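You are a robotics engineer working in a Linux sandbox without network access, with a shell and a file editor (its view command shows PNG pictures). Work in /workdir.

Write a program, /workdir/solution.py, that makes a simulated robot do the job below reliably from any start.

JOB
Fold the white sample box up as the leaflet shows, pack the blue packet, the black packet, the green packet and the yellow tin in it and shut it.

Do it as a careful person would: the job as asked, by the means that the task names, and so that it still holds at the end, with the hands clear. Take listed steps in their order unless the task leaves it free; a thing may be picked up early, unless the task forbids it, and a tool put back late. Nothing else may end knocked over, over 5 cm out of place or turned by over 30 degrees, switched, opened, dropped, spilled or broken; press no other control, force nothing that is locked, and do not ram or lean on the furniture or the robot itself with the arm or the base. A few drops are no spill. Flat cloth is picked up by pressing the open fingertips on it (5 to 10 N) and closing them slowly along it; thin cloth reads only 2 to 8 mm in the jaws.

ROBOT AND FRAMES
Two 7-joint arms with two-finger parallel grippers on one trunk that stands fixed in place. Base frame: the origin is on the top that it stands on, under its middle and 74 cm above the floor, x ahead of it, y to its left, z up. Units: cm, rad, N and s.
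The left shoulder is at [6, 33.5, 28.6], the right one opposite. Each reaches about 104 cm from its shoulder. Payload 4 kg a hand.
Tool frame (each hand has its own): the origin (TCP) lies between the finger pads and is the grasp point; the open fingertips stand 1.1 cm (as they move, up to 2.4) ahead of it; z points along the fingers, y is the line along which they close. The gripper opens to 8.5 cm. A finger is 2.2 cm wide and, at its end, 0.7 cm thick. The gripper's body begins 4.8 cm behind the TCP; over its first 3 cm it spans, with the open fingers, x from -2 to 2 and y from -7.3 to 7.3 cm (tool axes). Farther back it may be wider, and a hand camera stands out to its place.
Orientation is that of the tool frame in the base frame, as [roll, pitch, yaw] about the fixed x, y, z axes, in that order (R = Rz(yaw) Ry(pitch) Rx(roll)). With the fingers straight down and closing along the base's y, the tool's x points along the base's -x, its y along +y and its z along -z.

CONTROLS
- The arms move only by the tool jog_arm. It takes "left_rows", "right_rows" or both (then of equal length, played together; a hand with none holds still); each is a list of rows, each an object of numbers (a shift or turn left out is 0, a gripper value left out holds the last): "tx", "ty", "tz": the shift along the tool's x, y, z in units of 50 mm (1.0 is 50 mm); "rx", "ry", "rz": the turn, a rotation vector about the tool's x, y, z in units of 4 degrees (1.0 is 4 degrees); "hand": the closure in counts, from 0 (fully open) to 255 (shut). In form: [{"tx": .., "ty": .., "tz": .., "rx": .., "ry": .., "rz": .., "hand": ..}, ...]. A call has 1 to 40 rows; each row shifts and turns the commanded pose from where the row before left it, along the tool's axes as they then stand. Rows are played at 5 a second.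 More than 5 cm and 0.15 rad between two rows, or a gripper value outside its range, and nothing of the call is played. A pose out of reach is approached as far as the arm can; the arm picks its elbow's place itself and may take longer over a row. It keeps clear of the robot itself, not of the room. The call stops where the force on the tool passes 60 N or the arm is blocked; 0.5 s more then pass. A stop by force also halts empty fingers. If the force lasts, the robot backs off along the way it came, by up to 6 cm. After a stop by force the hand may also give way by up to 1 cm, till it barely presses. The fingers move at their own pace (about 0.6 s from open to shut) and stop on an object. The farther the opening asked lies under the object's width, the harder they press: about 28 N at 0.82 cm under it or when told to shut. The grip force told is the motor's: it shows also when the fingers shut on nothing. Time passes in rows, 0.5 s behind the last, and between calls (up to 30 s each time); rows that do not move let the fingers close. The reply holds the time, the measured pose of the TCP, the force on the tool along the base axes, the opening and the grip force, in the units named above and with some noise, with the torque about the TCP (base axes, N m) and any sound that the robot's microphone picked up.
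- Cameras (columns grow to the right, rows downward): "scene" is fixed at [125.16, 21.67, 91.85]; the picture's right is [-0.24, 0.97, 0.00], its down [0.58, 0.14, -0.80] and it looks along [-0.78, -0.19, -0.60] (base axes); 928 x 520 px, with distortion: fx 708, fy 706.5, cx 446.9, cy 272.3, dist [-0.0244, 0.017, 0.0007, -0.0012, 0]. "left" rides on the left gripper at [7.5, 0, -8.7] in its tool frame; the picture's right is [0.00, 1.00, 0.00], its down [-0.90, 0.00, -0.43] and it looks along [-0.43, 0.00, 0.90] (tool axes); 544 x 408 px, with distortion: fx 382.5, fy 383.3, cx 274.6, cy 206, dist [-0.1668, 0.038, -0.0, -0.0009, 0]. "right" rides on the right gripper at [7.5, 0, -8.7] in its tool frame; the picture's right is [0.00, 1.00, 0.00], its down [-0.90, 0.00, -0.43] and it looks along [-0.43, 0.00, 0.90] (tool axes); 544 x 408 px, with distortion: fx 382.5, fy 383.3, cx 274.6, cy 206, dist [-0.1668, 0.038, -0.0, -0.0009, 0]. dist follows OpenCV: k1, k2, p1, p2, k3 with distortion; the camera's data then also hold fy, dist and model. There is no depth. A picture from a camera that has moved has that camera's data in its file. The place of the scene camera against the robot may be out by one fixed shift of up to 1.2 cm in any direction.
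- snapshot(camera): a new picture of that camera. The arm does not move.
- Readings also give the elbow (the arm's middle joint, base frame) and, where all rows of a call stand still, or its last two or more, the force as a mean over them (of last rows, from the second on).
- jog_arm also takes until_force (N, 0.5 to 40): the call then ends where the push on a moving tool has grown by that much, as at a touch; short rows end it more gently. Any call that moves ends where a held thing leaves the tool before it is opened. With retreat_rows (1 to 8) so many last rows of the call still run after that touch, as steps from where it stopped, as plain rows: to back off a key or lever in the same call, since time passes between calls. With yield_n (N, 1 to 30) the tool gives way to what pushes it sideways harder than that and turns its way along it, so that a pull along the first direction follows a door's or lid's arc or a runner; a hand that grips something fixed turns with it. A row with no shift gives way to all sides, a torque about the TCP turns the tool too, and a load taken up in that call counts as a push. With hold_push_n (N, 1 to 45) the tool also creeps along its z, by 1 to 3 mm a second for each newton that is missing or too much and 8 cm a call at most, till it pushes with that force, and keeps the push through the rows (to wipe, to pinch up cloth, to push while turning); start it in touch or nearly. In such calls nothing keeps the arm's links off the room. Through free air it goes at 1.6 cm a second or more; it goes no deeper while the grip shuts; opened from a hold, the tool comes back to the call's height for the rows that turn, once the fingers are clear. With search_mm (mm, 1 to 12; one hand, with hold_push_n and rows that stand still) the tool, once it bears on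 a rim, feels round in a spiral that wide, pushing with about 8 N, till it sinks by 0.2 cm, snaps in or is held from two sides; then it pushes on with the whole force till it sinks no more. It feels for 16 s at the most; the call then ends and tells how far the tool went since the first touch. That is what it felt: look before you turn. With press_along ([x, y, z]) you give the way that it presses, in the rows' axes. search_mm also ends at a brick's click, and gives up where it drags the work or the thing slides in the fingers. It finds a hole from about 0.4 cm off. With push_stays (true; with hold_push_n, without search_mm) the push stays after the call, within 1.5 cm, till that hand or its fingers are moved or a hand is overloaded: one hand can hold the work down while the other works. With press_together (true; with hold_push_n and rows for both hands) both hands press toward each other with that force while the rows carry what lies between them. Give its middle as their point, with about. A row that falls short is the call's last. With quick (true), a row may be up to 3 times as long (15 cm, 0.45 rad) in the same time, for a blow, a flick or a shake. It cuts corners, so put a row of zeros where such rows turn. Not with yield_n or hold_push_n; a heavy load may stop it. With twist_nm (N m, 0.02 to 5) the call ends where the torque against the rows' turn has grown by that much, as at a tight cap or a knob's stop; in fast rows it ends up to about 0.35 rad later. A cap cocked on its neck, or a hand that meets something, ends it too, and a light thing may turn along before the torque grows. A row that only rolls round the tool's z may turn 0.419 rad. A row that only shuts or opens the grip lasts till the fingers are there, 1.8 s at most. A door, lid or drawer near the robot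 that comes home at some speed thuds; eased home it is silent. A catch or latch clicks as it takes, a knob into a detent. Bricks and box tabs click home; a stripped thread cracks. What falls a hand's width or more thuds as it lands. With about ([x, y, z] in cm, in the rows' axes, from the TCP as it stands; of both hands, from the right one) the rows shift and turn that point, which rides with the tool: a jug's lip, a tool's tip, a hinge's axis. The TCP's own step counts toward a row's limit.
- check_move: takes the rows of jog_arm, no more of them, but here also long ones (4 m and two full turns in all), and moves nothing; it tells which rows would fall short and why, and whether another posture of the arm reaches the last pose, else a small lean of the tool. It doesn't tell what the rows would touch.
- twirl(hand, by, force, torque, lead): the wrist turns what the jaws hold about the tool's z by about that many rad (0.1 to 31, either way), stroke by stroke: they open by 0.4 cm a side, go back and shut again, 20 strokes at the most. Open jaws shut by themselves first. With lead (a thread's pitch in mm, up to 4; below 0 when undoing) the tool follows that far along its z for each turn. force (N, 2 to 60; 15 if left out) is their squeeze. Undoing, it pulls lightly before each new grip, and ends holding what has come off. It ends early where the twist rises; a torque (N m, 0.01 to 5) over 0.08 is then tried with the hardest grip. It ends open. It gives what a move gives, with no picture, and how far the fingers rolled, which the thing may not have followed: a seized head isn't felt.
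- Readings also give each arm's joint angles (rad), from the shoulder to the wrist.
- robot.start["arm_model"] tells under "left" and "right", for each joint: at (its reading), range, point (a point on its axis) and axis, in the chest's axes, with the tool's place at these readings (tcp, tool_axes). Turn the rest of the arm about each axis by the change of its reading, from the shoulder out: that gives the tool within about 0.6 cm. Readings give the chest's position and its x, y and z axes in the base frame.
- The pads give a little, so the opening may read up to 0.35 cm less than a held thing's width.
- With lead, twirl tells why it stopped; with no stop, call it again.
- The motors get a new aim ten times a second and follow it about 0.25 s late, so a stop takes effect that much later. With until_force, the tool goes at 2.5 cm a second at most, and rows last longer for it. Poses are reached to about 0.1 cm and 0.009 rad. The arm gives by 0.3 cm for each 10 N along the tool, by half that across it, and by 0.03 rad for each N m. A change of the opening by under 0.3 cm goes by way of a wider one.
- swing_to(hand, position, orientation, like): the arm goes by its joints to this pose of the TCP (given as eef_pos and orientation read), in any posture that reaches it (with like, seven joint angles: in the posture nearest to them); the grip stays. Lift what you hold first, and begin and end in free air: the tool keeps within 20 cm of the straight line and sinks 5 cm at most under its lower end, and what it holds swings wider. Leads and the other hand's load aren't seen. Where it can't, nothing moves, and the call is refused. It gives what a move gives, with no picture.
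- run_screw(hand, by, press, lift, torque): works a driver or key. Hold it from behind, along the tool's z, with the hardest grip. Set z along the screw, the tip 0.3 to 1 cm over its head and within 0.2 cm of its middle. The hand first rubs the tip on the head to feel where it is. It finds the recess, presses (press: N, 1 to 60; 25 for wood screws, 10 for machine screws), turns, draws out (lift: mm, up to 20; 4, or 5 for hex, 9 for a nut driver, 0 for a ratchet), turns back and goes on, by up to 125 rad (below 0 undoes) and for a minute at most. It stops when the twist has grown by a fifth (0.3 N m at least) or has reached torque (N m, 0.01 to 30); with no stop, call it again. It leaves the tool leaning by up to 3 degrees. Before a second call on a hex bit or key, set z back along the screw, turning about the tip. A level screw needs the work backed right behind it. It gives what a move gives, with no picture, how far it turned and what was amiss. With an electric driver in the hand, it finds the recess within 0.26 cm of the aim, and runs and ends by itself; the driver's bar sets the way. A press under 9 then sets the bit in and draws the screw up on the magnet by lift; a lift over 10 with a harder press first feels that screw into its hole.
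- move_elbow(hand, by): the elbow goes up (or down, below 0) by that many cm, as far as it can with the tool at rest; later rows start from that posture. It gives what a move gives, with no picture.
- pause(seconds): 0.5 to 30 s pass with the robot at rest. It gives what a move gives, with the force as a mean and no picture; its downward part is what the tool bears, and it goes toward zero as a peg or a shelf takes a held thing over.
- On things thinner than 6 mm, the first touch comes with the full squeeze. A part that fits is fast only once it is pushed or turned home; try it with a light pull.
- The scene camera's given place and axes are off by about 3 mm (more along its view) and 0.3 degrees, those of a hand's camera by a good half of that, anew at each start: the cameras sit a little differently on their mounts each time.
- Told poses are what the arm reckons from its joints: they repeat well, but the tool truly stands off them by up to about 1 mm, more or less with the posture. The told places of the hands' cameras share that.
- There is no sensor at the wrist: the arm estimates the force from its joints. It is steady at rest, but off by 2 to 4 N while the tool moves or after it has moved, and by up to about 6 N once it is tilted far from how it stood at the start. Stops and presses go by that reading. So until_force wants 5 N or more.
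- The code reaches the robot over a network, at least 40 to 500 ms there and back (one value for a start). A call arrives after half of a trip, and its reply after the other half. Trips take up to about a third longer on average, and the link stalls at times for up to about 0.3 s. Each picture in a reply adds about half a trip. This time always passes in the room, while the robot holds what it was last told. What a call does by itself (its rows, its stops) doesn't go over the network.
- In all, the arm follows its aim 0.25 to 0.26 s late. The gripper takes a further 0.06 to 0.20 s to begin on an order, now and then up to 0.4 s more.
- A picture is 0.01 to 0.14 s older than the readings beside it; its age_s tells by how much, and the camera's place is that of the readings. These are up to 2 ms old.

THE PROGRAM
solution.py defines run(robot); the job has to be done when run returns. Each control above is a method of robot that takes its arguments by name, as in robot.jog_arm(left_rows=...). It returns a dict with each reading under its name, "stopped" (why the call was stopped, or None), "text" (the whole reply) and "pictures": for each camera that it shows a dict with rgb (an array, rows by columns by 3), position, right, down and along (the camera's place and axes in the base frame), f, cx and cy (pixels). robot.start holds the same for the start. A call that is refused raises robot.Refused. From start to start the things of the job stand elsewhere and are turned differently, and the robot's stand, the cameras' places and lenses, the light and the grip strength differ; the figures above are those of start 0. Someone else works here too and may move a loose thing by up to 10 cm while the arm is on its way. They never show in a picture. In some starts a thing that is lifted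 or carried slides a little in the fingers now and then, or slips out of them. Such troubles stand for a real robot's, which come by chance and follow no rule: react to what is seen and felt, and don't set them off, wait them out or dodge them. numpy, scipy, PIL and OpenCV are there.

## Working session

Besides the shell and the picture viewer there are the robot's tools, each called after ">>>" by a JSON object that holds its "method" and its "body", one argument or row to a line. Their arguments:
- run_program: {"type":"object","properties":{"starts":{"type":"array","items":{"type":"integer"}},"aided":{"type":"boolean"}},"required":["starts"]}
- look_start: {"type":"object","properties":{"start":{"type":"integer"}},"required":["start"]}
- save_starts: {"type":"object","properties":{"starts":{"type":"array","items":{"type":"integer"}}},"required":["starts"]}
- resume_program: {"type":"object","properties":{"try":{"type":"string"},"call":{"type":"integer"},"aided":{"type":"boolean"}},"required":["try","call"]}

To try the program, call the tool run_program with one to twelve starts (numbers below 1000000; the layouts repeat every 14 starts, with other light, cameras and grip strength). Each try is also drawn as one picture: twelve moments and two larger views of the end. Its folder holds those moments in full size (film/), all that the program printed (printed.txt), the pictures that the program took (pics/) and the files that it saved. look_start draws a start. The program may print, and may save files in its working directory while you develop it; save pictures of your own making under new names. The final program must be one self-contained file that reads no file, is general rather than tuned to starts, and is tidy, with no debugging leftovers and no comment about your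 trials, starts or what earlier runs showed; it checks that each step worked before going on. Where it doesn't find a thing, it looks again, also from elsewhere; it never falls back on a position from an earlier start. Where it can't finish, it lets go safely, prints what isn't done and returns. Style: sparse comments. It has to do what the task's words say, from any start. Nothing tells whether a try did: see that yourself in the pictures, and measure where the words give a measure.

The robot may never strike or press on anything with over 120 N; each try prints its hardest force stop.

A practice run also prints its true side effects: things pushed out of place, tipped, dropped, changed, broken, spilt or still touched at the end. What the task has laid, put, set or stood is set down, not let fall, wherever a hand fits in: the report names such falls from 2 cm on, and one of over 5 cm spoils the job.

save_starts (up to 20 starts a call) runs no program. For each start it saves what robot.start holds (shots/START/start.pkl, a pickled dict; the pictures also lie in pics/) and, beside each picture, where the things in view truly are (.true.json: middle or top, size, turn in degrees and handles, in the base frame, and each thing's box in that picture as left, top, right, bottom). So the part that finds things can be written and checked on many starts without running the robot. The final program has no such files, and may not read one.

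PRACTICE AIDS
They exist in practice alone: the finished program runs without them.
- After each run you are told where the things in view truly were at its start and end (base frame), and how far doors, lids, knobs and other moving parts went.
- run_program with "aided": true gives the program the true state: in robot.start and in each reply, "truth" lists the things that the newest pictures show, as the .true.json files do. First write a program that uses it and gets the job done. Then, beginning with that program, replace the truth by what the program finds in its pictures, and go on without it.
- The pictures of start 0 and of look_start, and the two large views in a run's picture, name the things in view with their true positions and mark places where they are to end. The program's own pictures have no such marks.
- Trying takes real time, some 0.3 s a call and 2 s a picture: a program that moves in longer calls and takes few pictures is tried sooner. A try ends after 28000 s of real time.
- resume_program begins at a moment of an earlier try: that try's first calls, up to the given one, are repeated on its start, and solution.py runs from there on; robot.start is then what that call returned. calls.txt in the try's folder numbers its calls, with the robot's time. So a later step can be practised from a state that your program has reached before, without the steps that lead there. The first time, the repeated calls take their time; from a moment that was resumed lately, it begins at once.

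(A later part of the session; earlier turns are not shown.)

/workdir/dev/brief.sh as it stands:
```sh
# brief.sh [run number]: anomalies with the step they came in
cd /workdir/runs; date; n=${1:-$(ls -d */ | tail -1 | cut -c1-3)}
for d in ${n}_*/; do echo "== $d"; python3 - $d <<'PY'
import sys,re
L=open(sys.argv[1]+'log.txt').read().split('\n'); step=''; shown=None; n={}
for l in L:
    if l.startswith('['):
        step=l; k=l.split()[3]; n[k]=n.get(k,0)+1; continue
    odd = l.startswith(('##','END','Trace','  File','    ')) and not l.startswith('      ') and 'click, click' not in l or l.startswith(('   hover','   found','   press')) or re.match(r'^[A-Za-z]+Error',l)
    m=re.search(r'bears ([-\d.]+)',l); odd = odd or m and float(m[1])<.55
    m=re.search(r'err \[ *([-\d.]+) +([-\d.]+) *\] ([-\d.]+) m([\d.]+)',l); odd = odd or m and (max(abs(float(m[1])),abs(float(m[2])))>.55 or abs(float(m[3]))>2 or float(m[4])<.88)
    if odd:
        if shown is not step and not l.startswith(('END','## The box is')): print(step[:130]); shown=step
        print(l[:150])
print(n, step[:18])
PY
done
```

```bash
sh /workdir/dev/brief.sh 074 | grep -v "^   found\|hover False\|FOLD lid"
```

```text
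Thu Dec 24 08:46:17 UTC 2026
== 074_start182/
## The box is folded, packed and shut.
END 1404r bw=90 fw=90 iw=101 lbe=90 lfe=90 llwng=96 ls=89 l=91 lf=89 rbe=90 rfe=90 rlwng=96 rs=89 wt=78
{'survey': 1, 'FOLD': 13, 'PARK': 3, 'SLIDE': 5, 'PACK': 4} [384 1268s 1314r] 
== 074_start184/
[273 758s 785r] PACK black packet left db0.0 [ 49.  39. 123.] -> [ 52.  -7. 265.] err [0.15 0.1 ]
     >> 280 jog_arm heard: thud | stopped in row 29 (left hand): the held thing left the tool
## Setback: the arms stopped on their way: stopped in row 29 (left hand): the held thing left the tool; the comma
[288 794s 817r] DRAG black packet left db1.2 [ 51.   5. 121.] -> [ 52.  12. 121.]
     >> 291 jog_arm stopped in row 9 (left hand): the force on the tool changed by as much as was asked
## Setback: the left hand met something on its way down
[300 825s 843r] DRAG black packet right db1.2 [ 51.   5. 121.] -> [ 52.  12. 121.]
     >> 303 jog_arm stopped in row 10 (right hand): the force on the tool changed by as much as was asked
## Setback: the right hand met something on its way down
[312 856s 873r] DRAG black packet left db1.2 [ 51.   5. 121.] -> [ 52.  12. 121.]
## The box is folded, packed and shut.
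END 1092r bw=90 fw=90 iw=98 lbe=90 lfe=90 llwng=96 ls=89 l=91 lf=90 rbe=90 rfe=90 rlwng=93 rs=89 wt=81
{'survey': 1, 'FOLD': 13, 'SLIDE': 2, 'PACK': 5, 'DRAG': 3} [374 1015s 998r] F
== 074_start185/
[259 728s 776r] PACK blue packet left db0.0 [47. 55. 80.] -> [ 58.   5. 267.] err [ 0.   -0.05]
     >> 267 jog_arm stopped in row 14 (left hand): the force on the tool changed by as much as was asked
## The box is folded, packed and shut.
END 1012r bw=90 fw=90 iw=95 lbe=90 lfe=90 llwng=97 ls=89 l=91 lf=89 rbe=90 rfe=90 rlwng=95 rs=89 wt=85
{'survey': 1, 'FOLD': 13, 'SLIDE': 2, 'PACK': 4} [325 908s 930r] FO
== 074_start186/
## The box is folded, packed and shut.
END 1359r bw=90 fw=90 iw=95 lbe=90 lfe=90 llwng=95 ls=89 l=90 lf=90 rbe=90 rfe=90 rlwng=95 rs=89 wt=84
{'survey': 1, 'SLIDE': 8, 'FOLD': 13, 'PARK': 4, 'PACK': 4} [440 1258s 1270r] 
== 074_start188/
## The box is folded, packed and shut.
END 967r bw=90 fw=90 iw=94 lbe=90 lfe=90 llwng=97 ls=89 l=91 lf=89 rbe=90 rfe=90 rlwng=94 rs=89 wt=85
{'survey': 1, 'FOLD': 13, 'SLIDE': 2, 'PACK': 4} [326 845s 879r] FO
== 074_start189/
[258 699s 741r] PACK blue packet left db0.0 [45. 42. -3.] -> [ 60.   1. 259.] err [-0.2  0. ]
     >> 264 jog_arm heard: thud | stopped in row 17 (left hand): the held thing left the tool
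## Setback: the arms stopped on their way: stopped in row 17 (left hand): the held thing left the tool; the comma
[273 731s 764r] PACK blue packet left db0.0 [ 54.  16. 112.] -> [ 60.   1. 259.] err [0.  0.1]
     >> 282 jog_arm stopped in row 14 (left hand): the force on the tool changed by as much as was asked
## The box is folded, packed and shut.
END 1004r bw=90 fw=90 iw=96 lbe=90 lfe=90 llwng=97 ls=89 l=90 lf=90 rbe=90 rfe=90 rlwng=94 rs=89 wt=84
{'survey': 1, 'FOLD': 13, 'SLIDE': 2, 'PACK': 5} [337 885s 914r] FO
== 074_start191/

     swing 4 right [ 1.04  0.04 -1.54  1.56  0.04  1.58  0.89]
[35 101s 137r] FOLD s- left 0 11
[57 166s 199r] FOLD s+ right 0 11
[80 235s 265r] FOLD e-- left 1 0
[99 286s 311r] FOLD e-+ right 0 0
[134 376s 398r] FOLD e++ right 0 0
[187 526s 550r] PARK blue packet left db0.0 [59. 45. 88.] -> [40. 54.  0.] err [-0.1  0.2]
     >> 195 jog_arm stopped in row 15 (left hand): the force on the tool changed by as much as was asked
## The box is folded, packed and shut.
END 1117r bw=24 fw=90 iw=98 lbe=90 lfe=90 llwng=98 ls=89 l=91 lf=90 rbe=90 rfe=90 rlwng=95 rs=89 wt=82
{'survey': 1, 'FOLD': 14, 'PARK': 2, 'SLIDE': 3, 'PACK': 4} [362 1044s 1024r] 
== 074_start192/
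[41 103s 168r] PARK blue packet right db0.0 [ 40.   2. 106.] -> [14. 18.  0.] err [-0.2  -0.15]
     >> 49 jog_arm stopped in row 14 (right hand): the force on the tool changed by as much as was asked
[301 830s 882r] PACK blue packet right db0.0 [14. 18.  0.] -> [ 18.  -2. 564.] err [ 0.  -0.1]
     >> 310 jog_arm stopped in row 14 (right hand): the force on the tool changed by as much as was asked
[314 864s 913r] DRAG black packet right db1.0 [ 4. 10. 76.] -> [12. 17. 76.]
     >> 319 jog_arm stopped in row 12 (right hand): the force on the tool changed by as much as was asked
[335 914s 955r] PACK green packet left db2.5 [14.  8.  0.] -> [ 19.  -8. 294.] err [0.6 0.2]
     >> 345 jog_arm stopped in row 14 (left hand): the force on the tool changed by as much as was asked
## The box is folded, packed and shut.
END 1168r bw=90 fw=90 iw=99 lbe=90 lfe=90 llwng=95 ls=89 l=90 lf=90 rbe=90 rfe=90 rlwng=94 rs=89 wt=80
{'survey': 1, 'SLIDE': 5, 'PARK': 2, 'FOLD': 13, 'PACK': 4, 'DRAG': 1} [388 1052s 1073r] 
== 074_start194/
[88 226s 261r] PARK blue packet left db0.0 [ 38. -14.   0.] -> [ 42. -10.   0.] err [-0.1 -0.1]
     >> 96 jog_arm stopped in row 15 (left hand): the force on the tool changed by as much as was asked
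[404 1141s 1175r] PACK black packet right db0.5 [ 6. 12.  0.] -> [25. -7. 13.] err [-0.1 -1.5]
## The box is folded, packed and shut.
END 1427r bw=88 fw=90 iw=100 lbe=89 lfe=90 llwng=94 ls=89 l=92 lf=88 rbe=89 rfe=90 rlwng=96 rs=89 wt=79
{'survey': 1, 'PARK': 9, 'SLIDE': 7, 'FOLD': 15, 'PACK': 5} [472 1336s 1335r] 
== 074_start195/
## The box is folded, packed and shut.
END 1050r bw=90 fw=90 iw=96 lbe=90 lfe=90 llwng=98 ls=89 l=90 lf=90 rbe=90 rfe=90 rlwng=94 rs=89 wt=83
{'survey': 1, 'FOLD': 13, 'SLIDE': 2, 'PACK': 4} [327 946s 967r] FO
```

View /workdir/runs/074_start194/film.png

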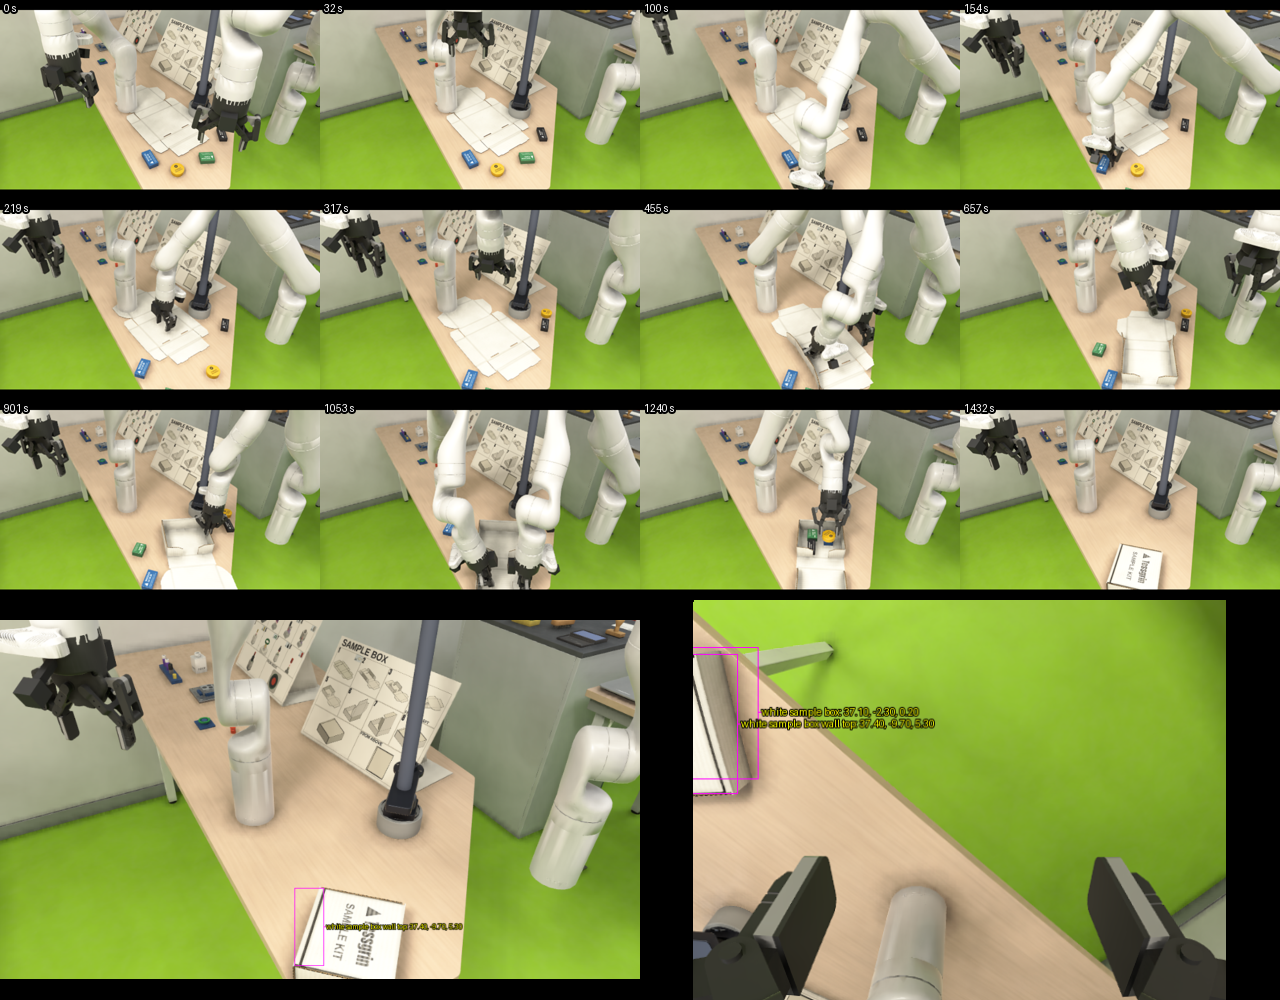

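```bash
cd /workdir/runs; sed -n '/PACK black/,/PACK green/p' 074_start184/log.txt | cut -c1-170; echo; sed -n '/PACK black/,$p' 074_start194/log.txt | cut -c1-170 | head -20; ls 074_start184/pics | tr '\n' ' '
```

```text
[273 758s 785r] PACK black packet left db0.0 [ 49.  39. 123.] -> [ 52.  -7. 265.] err [0.15 0.1 ]
     >> 280 jog_arm heard: thud | stopped in row 29 (left hand): the held thing left the tool
## Setback: the arms stopped on their way: stopped in row 29 (left hand): the held thing left the tool; the comma
[288 794s 817r] DRAG black packet left db1.2 [ 51.   5. 121.] -> [ 52.  12. 121.]
     >> 291 jog_arm stopped in row 9 (left hand): the force on the tool changed by as much as was asked
## Setback: the left hand met something on its way down
[300 825s 843r] DRAG black packet right db1.2 [ 51.   5. 121.] -> [ 52.  12. 121.]
     >> 303 jog_arm stopped in row 10 (right hand): the force on the tool changed by as much as was asked
## Setback: the right hand met something on its way down
[312 856s 873r] DRAG black packet left db1.2 [ 51.   5. 121.] -> [ 52.  12. 121.]
   found black packet [50. 15.  8.] err [ 0.  -0.1]
[320 880s 888r] PACK black packet left db0.0 [50. 15.  8.] -> [ 52.  -7. 266.] err [ 0.  -0.1]
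[333 910s 911r] PACK green packet left db0.0 [ 59.  46. 162.] -> [ 53.  -1. 265.] err [ 0.4 -0.1]

[404 1141s 1175r] PACK black packet right db0.5 [ 6. 12.  0.] -> [25. -7. 13.] err [-0.1 -1.5]
   found black packet [ 6. 14. 23.] err [0.2 0.1]
[409 1156s 1186r] PACK black packet right db0.5 [ 6. 14. 23.] -> [25. -7. 13.] err [0.2 0.1]
[421 1190s 1214r] PACK green packet left db0.0 [ 30. -18.   0.] -> [19. -8. 13.] err [-0.3  0.1]
[432 1218s 1237r] PACK yellow tin right db1.0 [-2. 12. 30.] -> [ 25.  -1. 193.] err [0.1 0. ]
[444 1251s 1263r] FOLD back right 0 1
   look at [ 21.1  -4.4 -76.7] err [ 0.09 -0.13] 0.3 m0.99 n1 back=21 | bw=23 fw=90 iw=97 llwng=94 lf=58 rlwng=96 wt=81
[462 1305s 1313r] SLIDE left [-9.  0.  5.] 0.0 to [37.1 -2.4  3.3] 9
[472 1336s 1335r] FOLD lid left 0 1
   look at [37.1 -2.2  3.3] err [-0.06  0.03] 0.3 m0.99 n2 lid=88 | bw=88 fw=90 iw=100 llwng=94 l=92 lf=88 rlwng=96 wt=79
## The box is folded, packed and shut.
END 1427r bw=88 fw=90 iw=100 lbe=89 lfe=90 llwng=94 ls=89 l=92 lf=88 rbe=89 rfe=90 rlwng=96 rs=89 wt=79
000_left.json 000_left.png 000_right.json 000_right.png 000_scene.json 000_scene.png 005_left.json 005_left.png 006_right.json 006_right.png 010_left.json 010_left.png 011_right.json 011_right.png 012_scene.json 012_scene.png 015_left.json 015_left.png 016_right.json 016_right.png 018_left.json 018_left.png 019_right.json 019_right.png 022_left.json 022_left.png 023_right.json 023_right.png 024_scene.json 024_scene.png 026_left.json 026_left.png 027_right.json 027_right.png 030_left.json 030_left.png 034_left.json 034_left.png 037_left.json 037_left.png 039_left.json 039_left.png 042_left.json 042_left.png 047_left.json 047_left.png 069_left.json 069_left.png 074_left.json 074_left.png 096_right.json 096_right.png 100_left.json 100_left.png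 115_left.json 115_left.png 119_right.json 119_right.png 134_left.json 134_left.png 138_left.json 138_left.png 152_left.json 152_left.png 156_left.json 156_left.png 164_right.json 164_right.png 167_right.json 167_right.png 183_left.json 183_left.png 186_left.json 186_left.png 199_right.json 199_right.png 201_left.json 201_left.png 230_left.json 230_left.png 235_right.json 235_right.png 253_right.json 253_right.png 257_right.json 257_right.png 276_right.json 276_right.png 278_left.json 278_left.png 287_right.json 287_right.png 289_right.json 289_right.png 305_right.json 305_right.png 308_left.json 308_left.png 319_right.json 319_right.png 322_left.json 322_left.png 331_right.json 331_right.png 334_right.json 334_right.png 344_right.json 344_right.png 347_right.json 347_right.png 357_right.json 357_right.png 360_right.json 360_right.png 368_left.json 368_left.png 370_left.json 370_left.png 382_right.json 382_right.png 385_left.json 385_left.png 396_right.json 396_right.png 398_left.json 398_left.png 408_right.json 408_right.png 410_right.json 410_right.png 425_right.json 425_right.png 427_right.json 427_right.png 455_right.json 455_right.png 459_right.json 459_right.png 
```

```bash
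cd /workdir/runs/074_start184/pics; python3 -c "
import cv2,numpy as np
ims=[cv2.imread(n+'.png') for n in ('287_right','289_right','305_right','319_right')]
cv2.imwrite('/workdir/dev/v.png',np.vstack([np.hstack(ims[:2]),np.hstack(ims[2:])]))"; cat /workdir/src/e_steps.py
```

```text
# ---------------------------------------------------------------- the folds, in the box's frame

Grasp = namedtuple('Grasp', 'p R width opening drawback')


def tip(point, R, gap=OPEN, edge=0., grip=None, push=(0, 0, 0)):
    """The pose that puts the fingertips' middle, plus edge, at point."""
    return np.asarray(point, float) - edge - R[:, 2] * tip_ahead(gap), R, gap if grip is None else grip, np.array(push)


def nudge(point, toward, lean=0, gap=OPEN, push=(0, 0, 0)):
    """Both fingertips side by side, their leading edge at point, the camera trailing."""
    R = facing(down(toward, lean), -toward)
    return tip(point, R, gap, -1.1 * R[:, 0], push=push)


def raised(pose, by):
    return (pose[0] + by * Z, *pose[1:3])


def centres_of(poses):
    return np.array([p + hand_balls(gap) @ R.T for p, R, gap, *_ in poses])


def key_poses(poses):
    """The first pose and the few others that differ most, in their order."""
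    shapes = centres_of(poses)[:, [0, 7, HAND_BALLS - 1]]
    chosen = [0]
    while True:
        away = norm(shapes[:, None] - shapes[chosen]).max(-1).min(-1)
        if away.max() < 4.5 or len(chosen) == 7:
            return [poses[i] for i in sorted(chosen)]
        chosen.append(away.argmax())


class Way:
    """One hand's part in a step: named stretches of poses, begun from a hover above the first."""

    def __init__(self, drawback=0., hover=7., foot=(0, 0), **stretches):
        self.stretches, self.drawback, self.foot = stretches, drawback, foot
        self.poses = [pose for stretch in stretches.values() for pose in stretch]
        self.hover = raised(self.poses[0], hover)
        self.keys = key_poses([self.hover] + self.poses)
        self.centres = centres_of(self.poses)
        self.helpers = [None]

    def __getitem__(self, name):
        return self.stretches[name]

    def from_points(self, points):
        return (norm(self.centres[:, :, None] - points) - RADII[:HAND_BALLS, None]).min(initial=9)

    def low(self):
        """Points that outline where the hand comes down to the height of the things."""
        radii = np.broadcast_to(RADII[:HAND_BALLS], self.centres.shape[:2])
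        low = self.centres[..., 2] - radii < 2.2
        return np.concatenate([self.centres[low] + radii[low][:, None] * d for d in (X, -X, Y, -Y)]) * [1, 1, 0]


def holders(work, spots, away, standing, gap=0):
    """Ways for the other hand to press the blank down, clear of the working hand and the standing walls."""
    walls = box_points(standing, 1)
    walls, found = walls[walls[:, 2] > 1], []
    for lean, turn, side in itertools.product((0, 20, 35), (0, 45, -45, 90, -90), (1, -1)):
        back = spin(Z, np.radians(turn)) @ away
        R = facing(down(-back, lean), side * back)
        for rank, spot in enumerate(spots):
            touch = tip((*spot, CARD + 1.1 * sin(lean)), R, gap)
            way = Way(lean / 60 + rank * .2, foot=spot, press=[raised(touch, .8), touch])
            if (way.from_points(walls) > .1 and (lean or side > 0)
                    and apart(work.centres, way.centres[1], HAND, HAND).min() > 2.4):
                found.append(way)
                break
    return sorted(found, key=lambda way: way.drawback)


class Step:
    """goal: the hinge angles that it leaves; least: what its own hinge has to measure then;
    shows: whether a look alone proves it done; halfway: shapes that a failure may leave;
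    feet: points that need the table under them, and by how much."""
    feet, least, shows, halfway, focus, looks, manner = [], 0, True, [], (0, 0), 1, {}

    def reached(self, angles):
        return not self.least or all(angles.get(name, 0) >= min(self.least, a - 5) for name, a in self.goal.items())

    def remedy(self, angles):
        return self

    def sweep(self, angles):
        before = box_points(angles)
        moved = [box_points({**angles, **{k: a * u + angles.get(k, 0) * (1 - u) for k, a in self.goal.items()}})
                 for u in (.5, 1)]
        points = np.concatenate([before] + moved)
        return points[np.unique(np.round(points / 2), axis=0, return_index=True)[1]]


class Crease(Step):
    """Lifts a flat panel by the friction on its edge, gets under it and overbends it, as it springs back."""

    def __init__(self, hinge, point, length, over, dwell, rest, least, spots, standing, gap=OPEN):
        self.name, self.goal, self.least, self.shows, self.dwell = hinge, {hinge: rest}, least, least > 0, dwell
        self.out = out = PANELS[hinge][1]
        self.feet, self.focus = [(*point, -.5)], (0, 0 if point[1] < 10 else 17)
        self.radial = radial = lambda a: out * cos(a) + Z * sin(a)
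        along = lambda a: Z * cos(a) - out * sin(a)

        def at(u, z, lean=0, push=(0, 0, 0)):
            return nudge((*point, z) + u * out, -out, lean, gap, push)

        def arc(a, r):
            return r * cos(a) + .15 * sin(a), .15 + r * sin(a) - .15 * cos(a)

        self.lifted = 30 if over else 52
        ways = dict(
            catch=[at(length + .9, 1), at(length + .8, 0, 0, -Z), at(length, 0, 0, -Z),
                   at(length, 0, 0, -12 * out - Z)],
            lift=[at(*arc(a, length), 0, -12 * radial(a) + 2 * along(a)) for a in (0, 4, 15, 30, 42, 52)
                  if a <= self.lifted],
            back=[at(*arc(self.lifted / 2.3, length)), at(length + .7, .9 if over else 1.5)])
        if over:
            ways['under'] = [at(length + .5, 0), at(length, 0, 0, -7 * out)] + [
                at(length * cos(a), length * (sin(a) - sin(8)), 0, -7 * radial(a) + 2 * along(a)) for a in (25, 42)]
            ways['over'] = [at(length * cos(60), .6 * length, 8, -4 * out), at(*arc(90, .7 * length), 12, -5 * out)] + [
                at(*arc(a, .72 * length), np.clip(165 - a, 0, 12), 5.5 * along(a)) for a in np.linspace(105, over, 5)]
            ways['leave'] = [at(*arc(a, .75 * length), 12) for a in (145, 120) if a < over] + [
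                at(*arc(90, .8 * length), 12), at(2, .9 * length, 12), at(3, 8, 12)]
        work = Way(**ways)
        work.helpers = holders(work, spots, -out, standing)
        self.works = [work]

    def perform(self, act, way):
        act.hold()
        caught = act.angles.get(self.name, 0) > 9
        for _ in range(0 if caught else 3):
            act.work(way['catch'][1:], .4)
            act.settle_on(way['catch'][-1], self.out)
            act.work(way['lift'], .35)
            caught = act.bears(way['lift'][-1], -self.radial(self.lifted)) > .4
            act.work(way['back'], .6)
            if caught:
                break
        if 'over' not in way.stretches:
            return need(caught, 'the edge slipped off the fingers')
        act.work(way['under'], .45)
        act.work(way['over'], .6)
        act.rig.wait(self.dwell)
        act.work(way['leave'], 1.2)


class Ear(Step):
    """Turns an ear in with one finger while the other backs the side wall."""
    least = 68

    def __init__(self, s, t):
        self.name = ('ear', s, t)
        self.goal = {self.name: 86}

        def at(a, flip, z=1.3, u=.4, v=-.6):
            ear, inward = t * Y * cos(a) - s * X * sin(a), -t * Y * sin(a) - s * X * cos(a)
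            corner = np.array([s * (8.65 + u + 1.1 * cos(a) + .35 * sin(a)), t * (7.33 + v), z])
            return tip(corner + ear * 1.65, facing(-Z, -flip * inward), 2.6)

        self.works = [Way(hover=6, near=[at(0, f, u=3), at(0, f, u=1.5)],
                          turn=[at(a, f) for a in range(0, 91, 15)] + [at(90, f, v=-3.3)],
                          leave=[at(90, f, v=0), at(90, f, v=2.5), at(90, f, 7, v=2.8)]) for f in SIGNS]
        spots = [(0, -13), (-3 * s, -13)] if t > 0 else [(0, 13), (0, 19)]
        for work in self.works:
            work.helpers = holders(work, spots, -t * Y, WALLS, 6)

    def perform(self, act, way):
        act.hold()
        act.work(way['near'], 2)
        act.work(way['turn'], .6)
        act.rig.wait(1.5)
        act.work(way['leave'], 1.2)


class Front(Step):
    """Pulls the front wall up, rolls the inner wall over the ears and presses its tabs into the floor."""
    name, goal, least, shows, feet = 'front', {'front': 90, 'top': 80, 'inner': 100}, 80, False, [(0, -7, 1.5)]
    halfway = [{'front': 48, 'top': top, 'inner': inner} for top, inner in ((7, 11), (30, 40), (46, 54))]

    def __init__(self):
        self.works = [self.way(flip) for flip in SIGNS]
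        for work in self.works:
            work.helpers = holders(work, [(0, 2.5), (0, 4)], Y, WALLS)

    @staticmethod
    def way(flip):
        def at(u, z, lean, gap, finger=0, grip=None):
            R = facing(down(Y, lean), flip * X)
            outward = R[:, 1] * np.sign(-R[1, 1])
            return tip((0, -7.66 - u, z), R, gap, finger * outward * gap / 2, grip)

        def pinch(a, lean, grip=0):
            return at(5.12 * cos(a) + .25 + 2.45 * sin(lean), .15 + 5.12 * sin(a) + 2.45 * cos(lean), lean, 0, 0, grip)

        def bear(lean, z, grip, y=0, push=0):
            R = facing(down(flip * X, lean), flip * X)
            return np.array([0, -7.16 + y, z]), R, grip, -push * Z

        return Way(
            hover=5,
            scoop=[at(11.8, 4, 25, 4.5, 1), at(11.6, .45, 25, 4.5, 1), at(10.3, .5, 25, 4.5, 1), at(8.6, 1.7, 25, 4.5, 1)]
            + [pinch(0, 25)] * 4,
            pull=[pinch(a, 25 - a / 3) for a in (15, 30, 45, 60, 75, 92)],
            free=[pinch(75, 10), pinch(55, 25)] + [pinch(55, 25, 4.3)] * 3 + [at(9, 13, 22, 4.3), at(10.5, 12, 22, 4.3, -1)],
            roll=[at(u, z, 22, 4.3, -1) for u, z in ((8.5, 7.3), (5, 8), (2.5, 8.7), (0, 8.8), (-2, 8.1), (-3.2, 6.7))],
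            right=[at(u, z, 22, 4.3, -1) for u, z in ((8.5, 4), (5, 3.6), (2.8, 4.4), (.9, 5), (-.4, 5.6), (-3.2, 5.8))],
            tuck=[at(.35, z, lean, 3.9, 1) for z, lean in ((4.3, 22), (3, 12), (2.4, 0))],
            close=[at(.35, 2.4, 0, gap, 1) for gap in (3.1, 2.3, 1.5)],
            hitch=[at(.35, 2.9, 0, 1.5, 1), at(.2, 3.6, 0, 1.2, 1, 0)],
            lean=[bear(0, 4.7, 1.5), bear(45, 4, 1.5), bear(45, 3.5, 1.5)],
            press=[bear(45, 3.5, .5)] * 3 + [bear(45, 2.9, .5, y, 32) for y in (0, -.4, .4, 0)],
            harder=[bear(45, 2.9, 0, 0, 32)] * 2 + [bear(45, 2.9, 0, y, 44) for y in (0, -.5, .5, 0)],
            ease=[bear(45, 2.9, 1.5, 0, 12)] * 2 + [bear(45, 3.5, 1.5)],
            leave=[bear(45, 3.5, 3)] * 2 + [bear(45, 5, 3.5), bear(45, 9, 3.5), bear(45, 11, 3.5, -3)])

    def perform(self, act, way):
        act.hold()
        if panels(act.angles)['inner'][0][:, 1].min() < -16.5:
            act.work(way['scoop'][1:2], 1.5)
            act.work(way['scoop'][2:], .5)
            need(act.rig.gap(act.worker) > .12, 'the inner wall is not between the fingers')
            act.work(way['pull'], .6)
            act.rig.wait(2)
            act.work(way['free'], 1.2)
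        act.hold()
        roll = way['right' if act.angles.get('top', 0) > 20 else 'roll']  # once creased, it is pushed by its top
        act.work(roll[:1], 2)
        act.work(roll[1:], .6)
        act.work(way['tuck'], .4)
        self.lock(act, way)

    def lock(self, act, way):
        stands = act.angles.get('front', 0) > self.least  # it does so only on its tabs
        if not stands:
            act.rig.heard = ''
        for _ in range(3):
            act.work(way['close'], .2)
            if act.rig.gap(act.worker) > 1.62:  # the tabs jam on the floor unless the inner wall is drawn up
                act.work(way['hitch'], .1)
            if act.rig.gap(act.worker) < 1.62:
                break
        else:
            act.work((way['roll'] + way['tuck'])[::-1], .6)
            raise Trouble('the inner wall does not fold down')
        act.work(way['lean'], .6)
        for _ in range(3):
            act.work(way['press'], .25)
            act.work(way['harder'], .25)
            act.work(way['ease'], .4)
            if act.rig.heard.count('click') >= 2:
                break
        act.work(way['leave'], 1)
        need(stands or act.rig.heard.count('click') >= 2, 'the tabs did not click home')


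def rear(y, z, push=(0, 0, 0)):
    return nudge((0, y, z), -Y, 30, push=push)


def fore(y, z, lean=0, push=(0, 0, 0)):
    return nudge((0, y, z), Y, lean, push=push)


def front_pinches():
    return [[pinch] + [(*pinch[:2], .45)] * 3
            for pinch in (tip((0, -7.33, 2.6), facing(-Z, flip * X), 1, grip=3.5) for flip in SIGNS)]


class Back(Step):
    """Swings the lid up by its flap, pulled taut, so that it comes to rest high enough to get under it."""
    name, goal, least, feet, focus = 'back', {'back': 22, 'flap': 58}, 10, [(0, -7.6, 1.5), (0, 7.6, 1.5)], (0, 14)

    def __init__(self):
        def swing(a, flip, grip=0, pull=3, depth=1.4):
            flap = np.r_[0, polar(72 + .53 * a)]
            root = np.r_[0, [7.66, .15] + 19.38 * polar(a)]
            return tip(root + depth * flap, facing(-flap, flip * X), 0, grip=grip, push=np.r_[0, pull * polar(a)])

        self.works = [Way(
            hover=4,
            near=[swing(0, f, 4, 0, 5.5), swing(0, f, 4, 0)],
            pinch=[swing(0, f, gap, 0) for gap in (2, 0, 0, 0)],
            swing=[swing(a, f) for a in (0, 10, 20, 30, 40, 50, 60, 68)],
            leave=[swing(a, f, pull=1) for a in (55, 42, 30)] + [swing(30, f, 4, 0)] * 3 + [swing(30, f, 4, 0, 6)])
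            for f in SIGNS]
        for work in self.works:
            work.helpers = [Way(pinch=pinch, leave=pinch[:1] * 3) for pinch in front_pinches()]

    def sweep(self, angles):
        return np.concatenate([box_points({**angles, 'back': a}) for a in (0, 34, 68)])

    def perform(self, act, way):
        act.help(act.other['pinch'])
        act.work(way['near'], .7)
        act.work(way['pinch'])
        need(act.rig.gap(act.worker) > .12, 'the flap is not between the fingers')
        act.work(way['swing'], 1)
        act.rig.wait(2)
        act.work(way['leave'], 1.2)
        act.help(act.other['leave'])


class Lid(Step):
    """Raises the back wall, tips the lid over its hinge, tucks the flap in and presses the lid level."""
    name, goal, least = 'lid', {'back': 90, 'lid': 90, 'flap': 90}, 85
    feet, looks, manner = [(0, -7.6, 1.5), (0, 7.6, 1.5), (0, 0, 6.5)], 2, {'tilts': (-20, -8), 'height': 26}
    halfway = [{'back': back, 'lid': lid, 'flap': flap}
               for back, lid, flap in ((52, 15, 58), (52, 52, 58), (85, 60, 58), (90, 82, 90))]

    def __init__(self):
        def on_lid(a, s):
            return [7.66, 5.26] + s * polar(90 + a) + .15 * polar(a)

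        def on_flap(short, a):
            return [7.66, 5.26] + 14.27 * polar(180 - short) + 2.2 * polar(180 - short + a) + .15 * polar(90 - short + a)

        work = Way(
            up=[rear(*p) for p in ((29, 4), (24.8, 4), (23.5, 6), (20.5, 10.3), (16, 14), (12.8, 14.3), (10, 11.5),
                                   (7.9, 8.6))],
            wait=[rear(9.5, 8.4)],
            start=[rear(*on_lid(a, 3.5), -3 * Y) for a in (5, 20)],
            tip=[rear(*on_lid(a, 3.5), -3 * Y) for a in (35, 45)] + [rear(*on_lid(60, 3.2), -3 * Y - 2 * Z)],
            slip=[rear(*on_lid(a, s), -3 * Y) for a, s in ((42, 3.2), (38, 2.2), (38, 1.4))],
            pin=[rear(*on_lid(a, 1.25), -3 * Y - f * Z) for a, f in ((50, 7), (60, 13))],
            leave=[rear(*on_lid(60, 1.25)), rear(9, 9)])
        work.helpers = [Way(
            pinch=pinch,
            let_go=pinch[:1] * 3 + [raised(pinch[0], 5), (pinch[0][0] + 5 * Z - 6 * Y, *pinch[0][1:3]), fore(-13, 7)],
            stop=[fore(-12, 2), fore(-7.85, 2)],
            duck=[fore(-7.85, 2.5, 30)],
            rise=[fore(-12, 4, 30), fore(-12, 9.5, 15)],
            crease=[fore(y, z, 15) for y, z in ((-8.5, 9.5), (-6.5, 8.4), (-4, 7.3))],
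            reach=[fore(-12, 9.5, 15), fore(-12, 14, 15), fore(*on_flap(30, 59) + [-.7, 1.3], 15)],
            tuck=[fore(*on_flap(*pair), 15) for pair in ((30, 59), (27, 85), (24, 110), (19, 120), (13, 114))],
            over=[fore(-8, 7, 15), fore(-8, 11, 10), fore(-3, 11, 5)],
            press=[fore(-3, 7), fore(-3, 5.35)],
            leave=[fore(-3, 6.2), fore(-3, 10)]) for pinch in front_pinches()]
        self.works = [work]

    def sweep(self, angles):
        return np.concatenate([box_points({**angles, 'back': a, 'lid': b}) for a, b in ((25, 0), (55, 10), (90, 0))])

    def perform(self, act, way):
        other = act.other
        act.help(other['pinch'])
        act.work(way['up'], 1.2)
        act.rig.wait(2)
        act.work(way['wait'])
        act.help(other['let_go'], 3)
        act.help(other['stop'], 1.2)
        act.work(way['start'], .6)
        act.help(other['duck'], .6)
        act.work(way['tip'], .6)
        act.work(way['slip'] + way['pin'], .4)  # the fingers slide to the hinge only while the lid is steep
        act.help(other['rise'], 2)
        if act.angles.get('lid', 0) > 30:  # a try that failed may have flattened the flap
            act.help(other['crease'], .4)
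            act.rig.wait(2)
            act.help(other['crease'][::-1], .6)
        act.help(other['reach'], 2)
        act.help(other['tuck'], .4)
        act.help(other['over'], 1.2)
        act.help(other['press'], .5, until_force=20)
        act.rig.wait(3)
        act.work(way['leave'], .5)
        act.help(other['leave'][:1], .3)
        act.help(other['leave'][1:], 2)

    def remedy(self, angles):
        kind = Shut if angles.get('lid', 0) > 72 and angles.get('back', 0) > 80 else Lid
        return self if type(self) is kind else kind()


class Shut(Lid):
    """Presses home a lid that is tucked in but stands proud."""

    def __init__(self):
        self.works = [Way(hover=4, press=[nudge((0, -4, 8), toward), nudge((0, -4, 5.4), toward, push=-8 * Z)],
                          leave=[nudge((0, -4, z), toward) for z in (6.2, 8)]) for toward in (Y, -Y)]

    def sweep(self, angles):
        return box_points(angles)

    def perform(self, act, way):
        act.work(way['press'], .4)
        act.rig.wait(4)
        act.work(way['leave'], .3)


@cache
def grasps(name):
    """Ways to hold a thing, in its own frame."""
    found = []
    for lean, roll, spare in itertools.product(range(-45, 46, 15), range(0, 360, 45 if 'tin' in name else 90), (2.5, 1.2)):
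        width = THINGS[name][roll % 180 == 0]
        R = spin(Z, np.radians(roll)) @ spin(Y, np.radians(lean)) @ facing(-Z, X)
        drawback = abs(lean) / 30 + (abs(lean) > 30) + (lean > 30) + 2 * (width > THINGS[name][1]) + 1.5 * (spare < 2)
        found.append(Grasp(tip((0, 0, .5 + .9 * abs(sin(lean))), R, width)[0], R, width, min(width + spare, OPEN), drawback))
    return sorted(found, key=lambda grasp: grasp.drawback)


@cache
def touches(name):
    """Ways to bear on a thing's top with the fingertips, in its own frame."""
    found = []
    for lean, turn, side, off in itertools.product((0, 20, 40, 55), range(0, 360, 30), SIGNS, (0, .8, 1.5)):
        back = np.r_[polar(turn), 0]
        R = facing(down(-back, lean), side * back)
        if from_thing(name, np.zeros(3), off * back) < -.6:
            p = tip(off * back + THINGS[name][2] * Z, R, 1, 1.1 * side * R[:, 0] * (lean > 0))[0]
            found.append(Grasp(p, R, .2, 1, lean / 40 + 1.5 * off))
    return found


class Pack(Step):
    """Only tells the planner that a hand has to reach a thing's slot."""
    goal, feet = {}, [(0, 0, 4)]

    def __init__(self, name):
        self.name = name
        self.works = [Way(g.drawback, put=placed((*SLOTS[name], 90), [(g.p, g.R, g.width + .8)]))
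                      for g in grasps(name) if g.drawback < .6 and abs(g.R[1, 1]) > .9]


WALLS = {**{('side', s): 88 for s in SIGNS}, **{('ear', s, t): 86 for s in SIGNS for t in SIGNS}}


def all_steps():
    """Groups in their order; within a group any order will do."""
    tray = {**WALLS, **Front.goal}
    wings = {('wing', s): 92 for s in SIGNS}
    return [
        [Crease(('side', s), (8.65 * s, 0), 5.1, 153, 5, 88, 80, [(-3 * s, 0), (-5 * s, 0)], {('side', -s): 88})
         for s in SIGNS],
        [Ear(s, t) for s in SIGNS for t in SIGNS],
        [Crease('inner', (0, -13.1), 5.53, 0, 0, 18, 0, [(0, -1), (0, 2.5)], WALLS)],
        [Front()],
        [Crease(('wing', s), (8.19 * s, 21.3), 4.22, 166, 2, 92, 84, [(-3 * s, 20), (-4.8 * s, 20)],
                {**tray, ('wing', -s): 92}, 4.5) for s in SIGNS]
        + [Crease('flap', (0, 27.04), 4.2, 112, 2, 63, 45, [(0, 18), (0, 16)], {**tray, **wings})],
        *([Pack(name)] for name in THINGS),
        [Back()],
        [Lid()]]
```

View /workdir/dev/v.png

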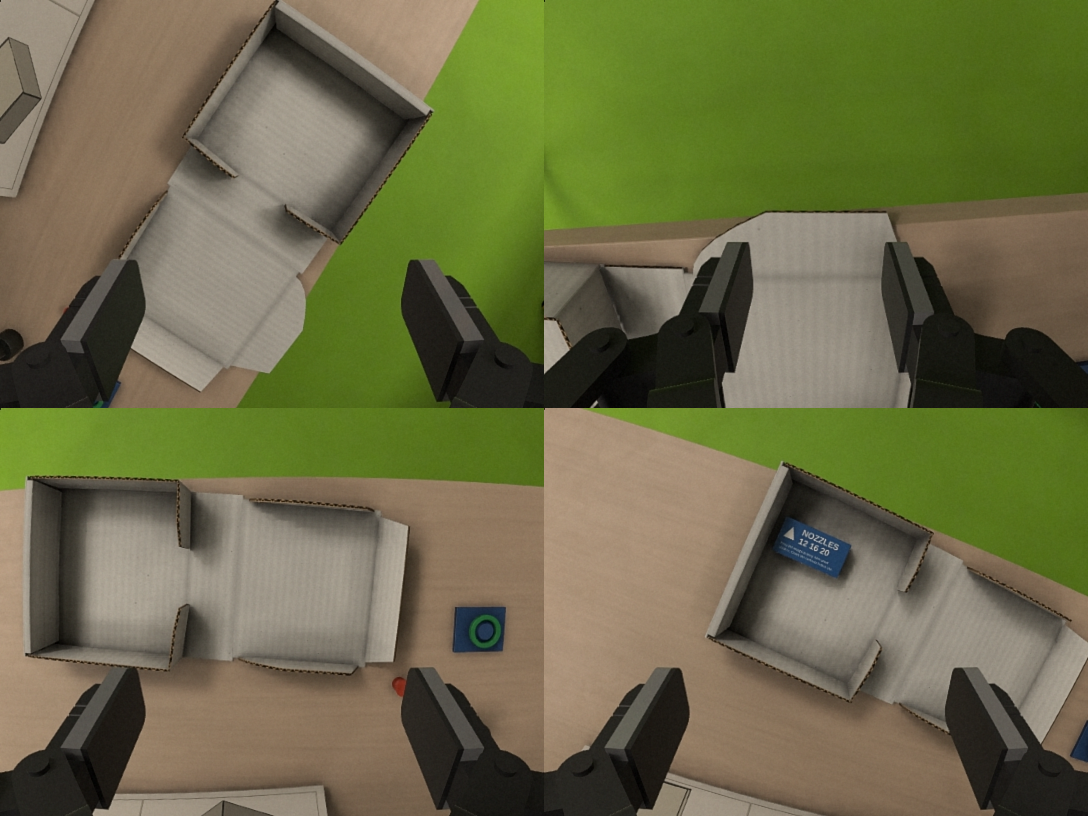

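```bash
cd /workdir/runs/074_start184/pics; python3 -c "
import cv2,numpy as np
ims=[cv2.imread(n+'.png') for n in ('331_right','334_right','347_right','368_left')]
cv2.imwrite('/workdir/dev/v.png',np.vstack([np.hstack(ims[:2]),np.hstack(ims[2:])]))"; cat /workdir/src/b_rig.py
```

```text
# ---------------------------------------------------------------- moving the arms

SHORT_OF = 'out of reach'


class Rig:
    """Moves the hands along ways: lists of (position, axes[, gap[, force to exert]]) in the base frame."""

    def __init__(self, robot):
        self.robot, self.room, self.heard = robot, None, ''
        self.reading = robot.start
        self.aim = {h: self.pose(h) for h in HANDS}
        self.carrying = self.barred = None

    def call(self, control, **arguments):
        try:
            reply = getattr(self.robot, control)(**arguments)
        except self.robot.Refused as refusal:
            raise Trouble(f'{control} was refused: {refusal}')
        if 'left_eef_pos' in reply:
            self.reading = reply
        self.heard += ''.join(line for line in reply['text'].split('\n') if 'heard' in line)
        return reply

    def pose(self, hand):
        return (np.array(self.reading[hand + '_eef_pos'], float),
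                Rotation.from_euler('xyz', self.reading[hand + '_orientation']).as_matrix())

    def joints(self, hand):
        return JOINT_SIGNS[hand] * self.reading[hand + '_joint angles']

    def gap(self, hand):
        return float(np.clip(self.reading[hand + '_finger_gap'], 0, OPEN))

    def body(self, hand):
        return balls(hand, *self.pose(hand), self.gap(hand))[0]

    def give(self, hand):
        """The tool's compliance matrix, cm per N."""
        p, R, joints = forward(hand, self.joints(hand))
        J = np.array([np.cross(axis, p - point) for point, axis in joints]).T
        return J / JOINT_STIFFNESS @ J.T + R * TOOL_GIVE @ R.T

    def lag(self, hand):
        return self.aim[hand][0] - self.pose(hand)[0]

    def wait(self, seconds):
        self.call('pause', seconds=seconds)

    def picture(self, camera):
        return self.call('snapshot', camera=camera)['pictures'][camera]

    def rows(self, ways, step, turn):
        rows, at = {h: [] for h in ways}, {h: self.aim[h] for h in ways}
        for k in range(max(map(len, ways.values()))):
            goals = {h: way[min(k, len(way) - 1)] for h, way in ways.items()}
            n = int(max(max(norm(g[0] - at[h][0]) / step, norm(turn_between(at[h][1], g[1])) / turn)
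                        for h, g in goals.items())) + 1
            for h, goal in goals.items():
                p, R = at[h]
                shift, rotation = (goal[0] - p) / n, turn_between(R, goal[1]) / n
                for _ in range(n):
                    values = np.r_[R.T @ shift / 5, np.degrees(rotation) / 4].tolist()
                    row = dict(zip(('tx', 'ty', 'tz', 'rx', 'ry', 'rz'), values))
                    if len(goal) > 2 and goal[2] is not None:
                        row['hand'] = float(np.clip(255 * (1 - goal[2] / OPEN), 0, 255))
                    rows[h].append(row)
                    R = R @ Rotation.from_rotvec(rotation).as_matrix()
                at[h] = goal[:2]
        return rows, at

    def play(self, ways, step=4.5, turn=.145, **options):
        """Returns why the move stopped early, or None."""
        ways = {h: [(w[0] + self.give(h) @ w[3], *w[1:3]) if len(w) > 3 else w for w in way]
                for h, way in ways.items()}
        rows, ends = self.rows(ways, step, turn)
        for i in range(0, len(next(iter(rows.values()))), 40):
            reply = self.call('jog_arm', **{h + '_rows': r[i:i + 40] for h, r in rows.items()}, **options)
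            stop = reply['stopped']
            if not stop and SHORT_OF in reply['text']:
                stop = SHORT_OF
            if stop:
                self.aim.update({h: self.pose(h) for h in ways})
                return stop
        self.aim.update(ends)
        return None

    def go(self, hand, way, step=1., turn=.12, **options):
        """Follow a way to its end; a card that leaves the fingers only interrupts it."""
        for _ in range(20):
            stop = self.play({hand: way}, step, turn, **options)
            if not stop or 'left the tool' not in stop:
                break
            p = self.pose(hand)[0]
            way = way[min(int(np.argmin([norm(w[0] - p) for w in way])) + 1, len(way) - 1):]
        need(not stop, f'the {hand} hand stopped: {stop}')

    def grip(self, hand, gap):
        self.go(hand, [(*self.aim[hand], gap)] * 3)
        return self.gap(hand)

    def press(self, hand, touch, force):
        """Bear down at a pose, deeper or less deep till the arm gives as it does under that force."""
        force = min(force, 3 / self.give(hand)[2, 2])  # an arm that lags by more counts as blocked
        for _ in range(3):
            self.go(hand, [(*touch[:3], -force * Z)], .4)
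            miss = self.pose(hand)[0][2] - touch[0][2]
            if abs(miss) < .1 * force * self.give(hand)[2, 2]:
                return
            touch = (touch[0] + np.clip(miss, -.4, .4) * Z, *touch[1:])

    def lower(self, hand, goal):
        """Descend by feel."""
        self.aim[hand] = self.pose(hand)
        stop = self.play({hand: [goal]}, .5, until_force=12)
        need(not stop, f'the {hand} hand met something on its way down')

    def rise(self, hand, height):
        p, R = self.pose(hand)
        if p[2] < height - .5:
            top = np.r_[p[:2], height]
            self.go(hand, [(p, R), (within_reach(hand, top, R), R)], 3)

    def disentangle(self, height, hands=HANDS):
        """Raise the hands; where one is hemmed in, the higher one steps away from what is nearest."""
        for hand in list(hands) * 4:
            try:
                self.rise(hand, height)
            except Trouble:
                mover = max(hands, key=lambda h: self.pose(h)[0][2] + 3 * (h == hand))
                p, R = self.aim[mover] = self.pose(mover)
                steps = p + [np.r_[3 * polar(a), 1] for a in range(0, 360, 30)]
                centres, free = self.leeway(mover, steps, np.array([R] * len(steps)), self.gap(mover))
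                free = np.minimum(free, apart(centres, self.body(OTHER[mover])[None]))
                self.play({mover: [(steps[free.argmax()], R)]}, 1, until_force=15)

    def route(self, hand, start, goal, height, roll, straight):
        """Up, over and down, unwinding the wrist the way that its limit allows."""
        ends = [(within_reach(hand, np.r_[p[:2], max(p[2], height)], R), R) for p, R in (start, goal[:2])]
        qa, qb = (posture(hand, *end) for end in ends)
        qa[6] += 2 * np.pi * np.round((roll - qa[6]) / (2 * np.pi))
        n = int(max(norm(ends[1][0] - ends[0][0]) / 3.6, abs(qb - qa).max() / .115)) + 2
        u = np.linspace(0, 1, n)[:, None]
        p, R, _ = forward(hand, qa + (qb - qa) * u)
        line = ends[0][0] + (ends[1][0] - ends[0][0]) * u
        p = line if straight else np.c_[p[:, :2], line[:, 2]]
        up, fall = (np.linspace(a, b, int(norm(b - a) / 4.2) + 2)
                    for a, b in ((start[0], ends[0][0]), (ends[1][0], goal[0])))
        p = np.r_[up[1:-1], p, fall[1:]]
        R = np.array([start[1]] * (len(up) - 2) + list(R) + [goal[1]] * (len(fall) - 1))
        return np.r_[within_reach(hand, p[:-1], R[:-1]), p[-1:]], R

    def leeway(self, hand, p, R, gap):
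        centres, q = balls(hand, p, R, gap)
        room = self.room.clearance(centres) if self.room else 9
        return centres, np.minimum(room, joint_margin(q) + 2)

    def travel(self, goals, height=9.):
        """Bring hands to their goals through free air. What falls short is planned anew, around that posture."""
        self.barred = {h: np.zeros((0, 7)) for h in HANDS}
        for attempt in range(5):
            for ways in self.plan(goals, height, attempt):
                self.aim.update({h: self.pose(h) for h in ways})
                stop = self.play(ways)
                if stop:
                    break
            if stop != SHORT_OF:
                break
            for hand, way in ways.items():
                if attempt and f'{hand} hand {SHORT_OF}' in self.reading['text']:
                    q = np.array([posture(hand, p, R) for p, R, _ in way])
                    reached = norm(q - posture(hand, *self.pose(hand))).argmin()
                    self.barred[hand] = np.r_[self.barred[hand], q[reached + 2:reached + 3]]
                self.straighten(hand)
        need(not stop, f'the arms stopped on their way: {stop}')
        for hand in goals:
            self.straighten(hand)

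    def plan(self, goals, height, attempt):
        """The legs of a journey, on which an idle hand is moved aside if need be."""
        best, orders = None, list(leg_orders(goals))
        orders = orders[-2:] if attempt > 1 else orders
        for detours, legs in itertools.product((0, 150), orders):
            if best and best[0] > (1.2 if detours else 2):
                break
            plan = self.plan_legs(legs, height, detours, max(attempt - 2, 0))
            if best is None or plan[0] > best[0] + .3 * (best[0] > 0):
                best = plan
        need(best[0] > -.5, 'no free way for the arms')
        return best[1]

    def routes(self, hand, start, goal, height, roll, detours, variant):
        """Direct ways, ever higher, then ways by postures ever farther off them. A load goes straight if it can."""
        levels = [height] + [z for z in (16, 24, 32, 40) if z > height]
        direct = itertools.product(levels[-variant:], {False, hand == self.carrying})
        for level, straight in sorted(direct, key=lambda way: way[0] - 14 * way[1]):
            yield self.route(hand, start, goal, level, roll, straight)
        random = np.random.default_rng(variant)
        qa, qb = posture(hand, *start), posture(hand, *goal[:2])
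        qa[6] = roll
        for scatter in np.linspace(.3, .9, detours):
            level = random.choice(levels)
            p, R, _ = forward(hand, qa + random.random() * (qb - qa) + scatter * random.normal(size=7) * [1, .5, 0, 1, 1, 1, .3])
            via = np.r_[p[:2], np.clip(p[2], max(level, 16), 50)], R
            if R[2, 2] < -.4 and self.leeway(hand, via[0][None], R[None], OPEN)[1][0] > 2:
                there = self.route(hand, start, via, level, roll, False)
                onward = self.route(hand, via, goal, level, posture(hand, *via)[6], False)
                yield map(np.concatenate, zip(there, onward))

    def plan_legs(self, legs, height, detours, variant):
        at = {h: self.pose(h) for h in HANDS}
        roll = {h: self.joints(h)[6] for h in HANDS}
        gaps = {h: self.gap(h) for h in HANDS}
        worst, plan = 9, []
        for leg in legs:
            ways, swept = {}, {h: balls(h, *at[h], gaps[h])[0][None] for h in HANDS}
            for h, goal in leg.items():
                gap = goal[2] if len(goal) > 2 else None
                gaps[h] = gaps[h] if gap is None else gap
                options = []
                for p, R in self.routes(h, at[h], goal, height, roll[h], detours, variant):
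                    centres, free = self.leeway(h, p, R, gaps[h])
                    free = min(free.min() + 3 - np.clip(min(free[0], free[-1]), 0, 3), 3)
                    if len(leg) == 1:
                        free = min(free, passing(centres, swept[OTHER[h]]))
                    if (norm(posture(h, p, R)[:, None] - self.barred[h]) < .12).any():
                        free = min(free, -.3)
                    options.append((free, p, R, centres))
                    if free >= 2.4:
                        break
                free, p, R, swept[h] = max(options, key=lambda option: option[0])
                ways[h] = [(a, b, gap if a[2] >= min(height, p[-1, 2]) - .1 else None) for a, b in zip(p, R)]
                worst, at[h], roll[h] = min(worst, free), goal[:2], posture(h, *goal[:2])[6]
            worst = min(worst, passing(*swept.values()))
            plan.append(ways)
        return worst, plan

    def straighten(self, hand):
        """Bring an elbow that has drifted, or a shoulder that has wound up, back to where the plans expect it."""
        p, R = self.pose(hand)
        q = posture(hand, p, R)
        if norm(self.body(hand)[HAND_BALLS + 3] - self.reading[hand + '_elbow']) > 6 and abs(q[6]) < 2.9:
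            self.call('move_elbow', hand=hand, by=20)
        if abs(self.joints(hand)[0] - q[0]) > 1.3 and abs(q[6]) < 3 and p[2] > 25 and hand != self.carrying:
            centres, free = self.leeway(hand, *forward(hand, np.linspace(self.joints(hand), q, 12))[:2], OPEN)
            if min(free.min(), apart(centres, self.body(OTHER[hand])[None]).min()) > 2.5:
                with suppress(Trouble):
                    self.call('swing_to', hand=hand, position=p.tolist(), like=(JOINT_SIGNS[hand] * q).tolist(),
                              orientation=list(self.reading[hand + '_orientation']))
        self.aim[hand] = self.pose(hand)


def within_reach(hand, p, R):
    v = p - WRIST * R[..., 2] - SHOULDER[hand]
    reach = np.sqrt(np.maximum(np.where(p[..., 2] > 12, 71, 73) ** 2 - v[..., 2] ** 2, 1))
    return p - v * [1, 1, 0] * np.maximum(1 - reach / norm(v[..., :2]), 0)[..., None]


def passing(a, b):
    """How well two moving arms clear each other. A lack counts little, as the robot keeps them from touching."""
    steps = np.arange(max(len(a), len(b)))
    between = apart(*(centres[np.minimum(steps, len(centres) - 1)] for centres in (a, b)))
    between = between.min() - max(min(between[0], between[-1], 6) - 2.5, 0)
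    return max(between, between / 50)


def ready(hand):
    return np.array([40., 40 * SIDE[hand], 38]), facing(-Z, X)


def leg_orders(goals):
    yield [goals]
    if len(goals) == 2:
        for h in HANDS:
            yield [{h: goals[h]}, {OTHER[h]: goals[OTHER[h]]}]
    for h in goals:
        aside = {OTHER[h]: ready(OTHER[h])}
        rest = [{OTHER[h]: goals[OTHER[h]]}] if len(goals) == 2 else []
        yield [{**aside, h: goals[h]}] + rest
        yield [aside, {h: goals[h]}] + rest
```

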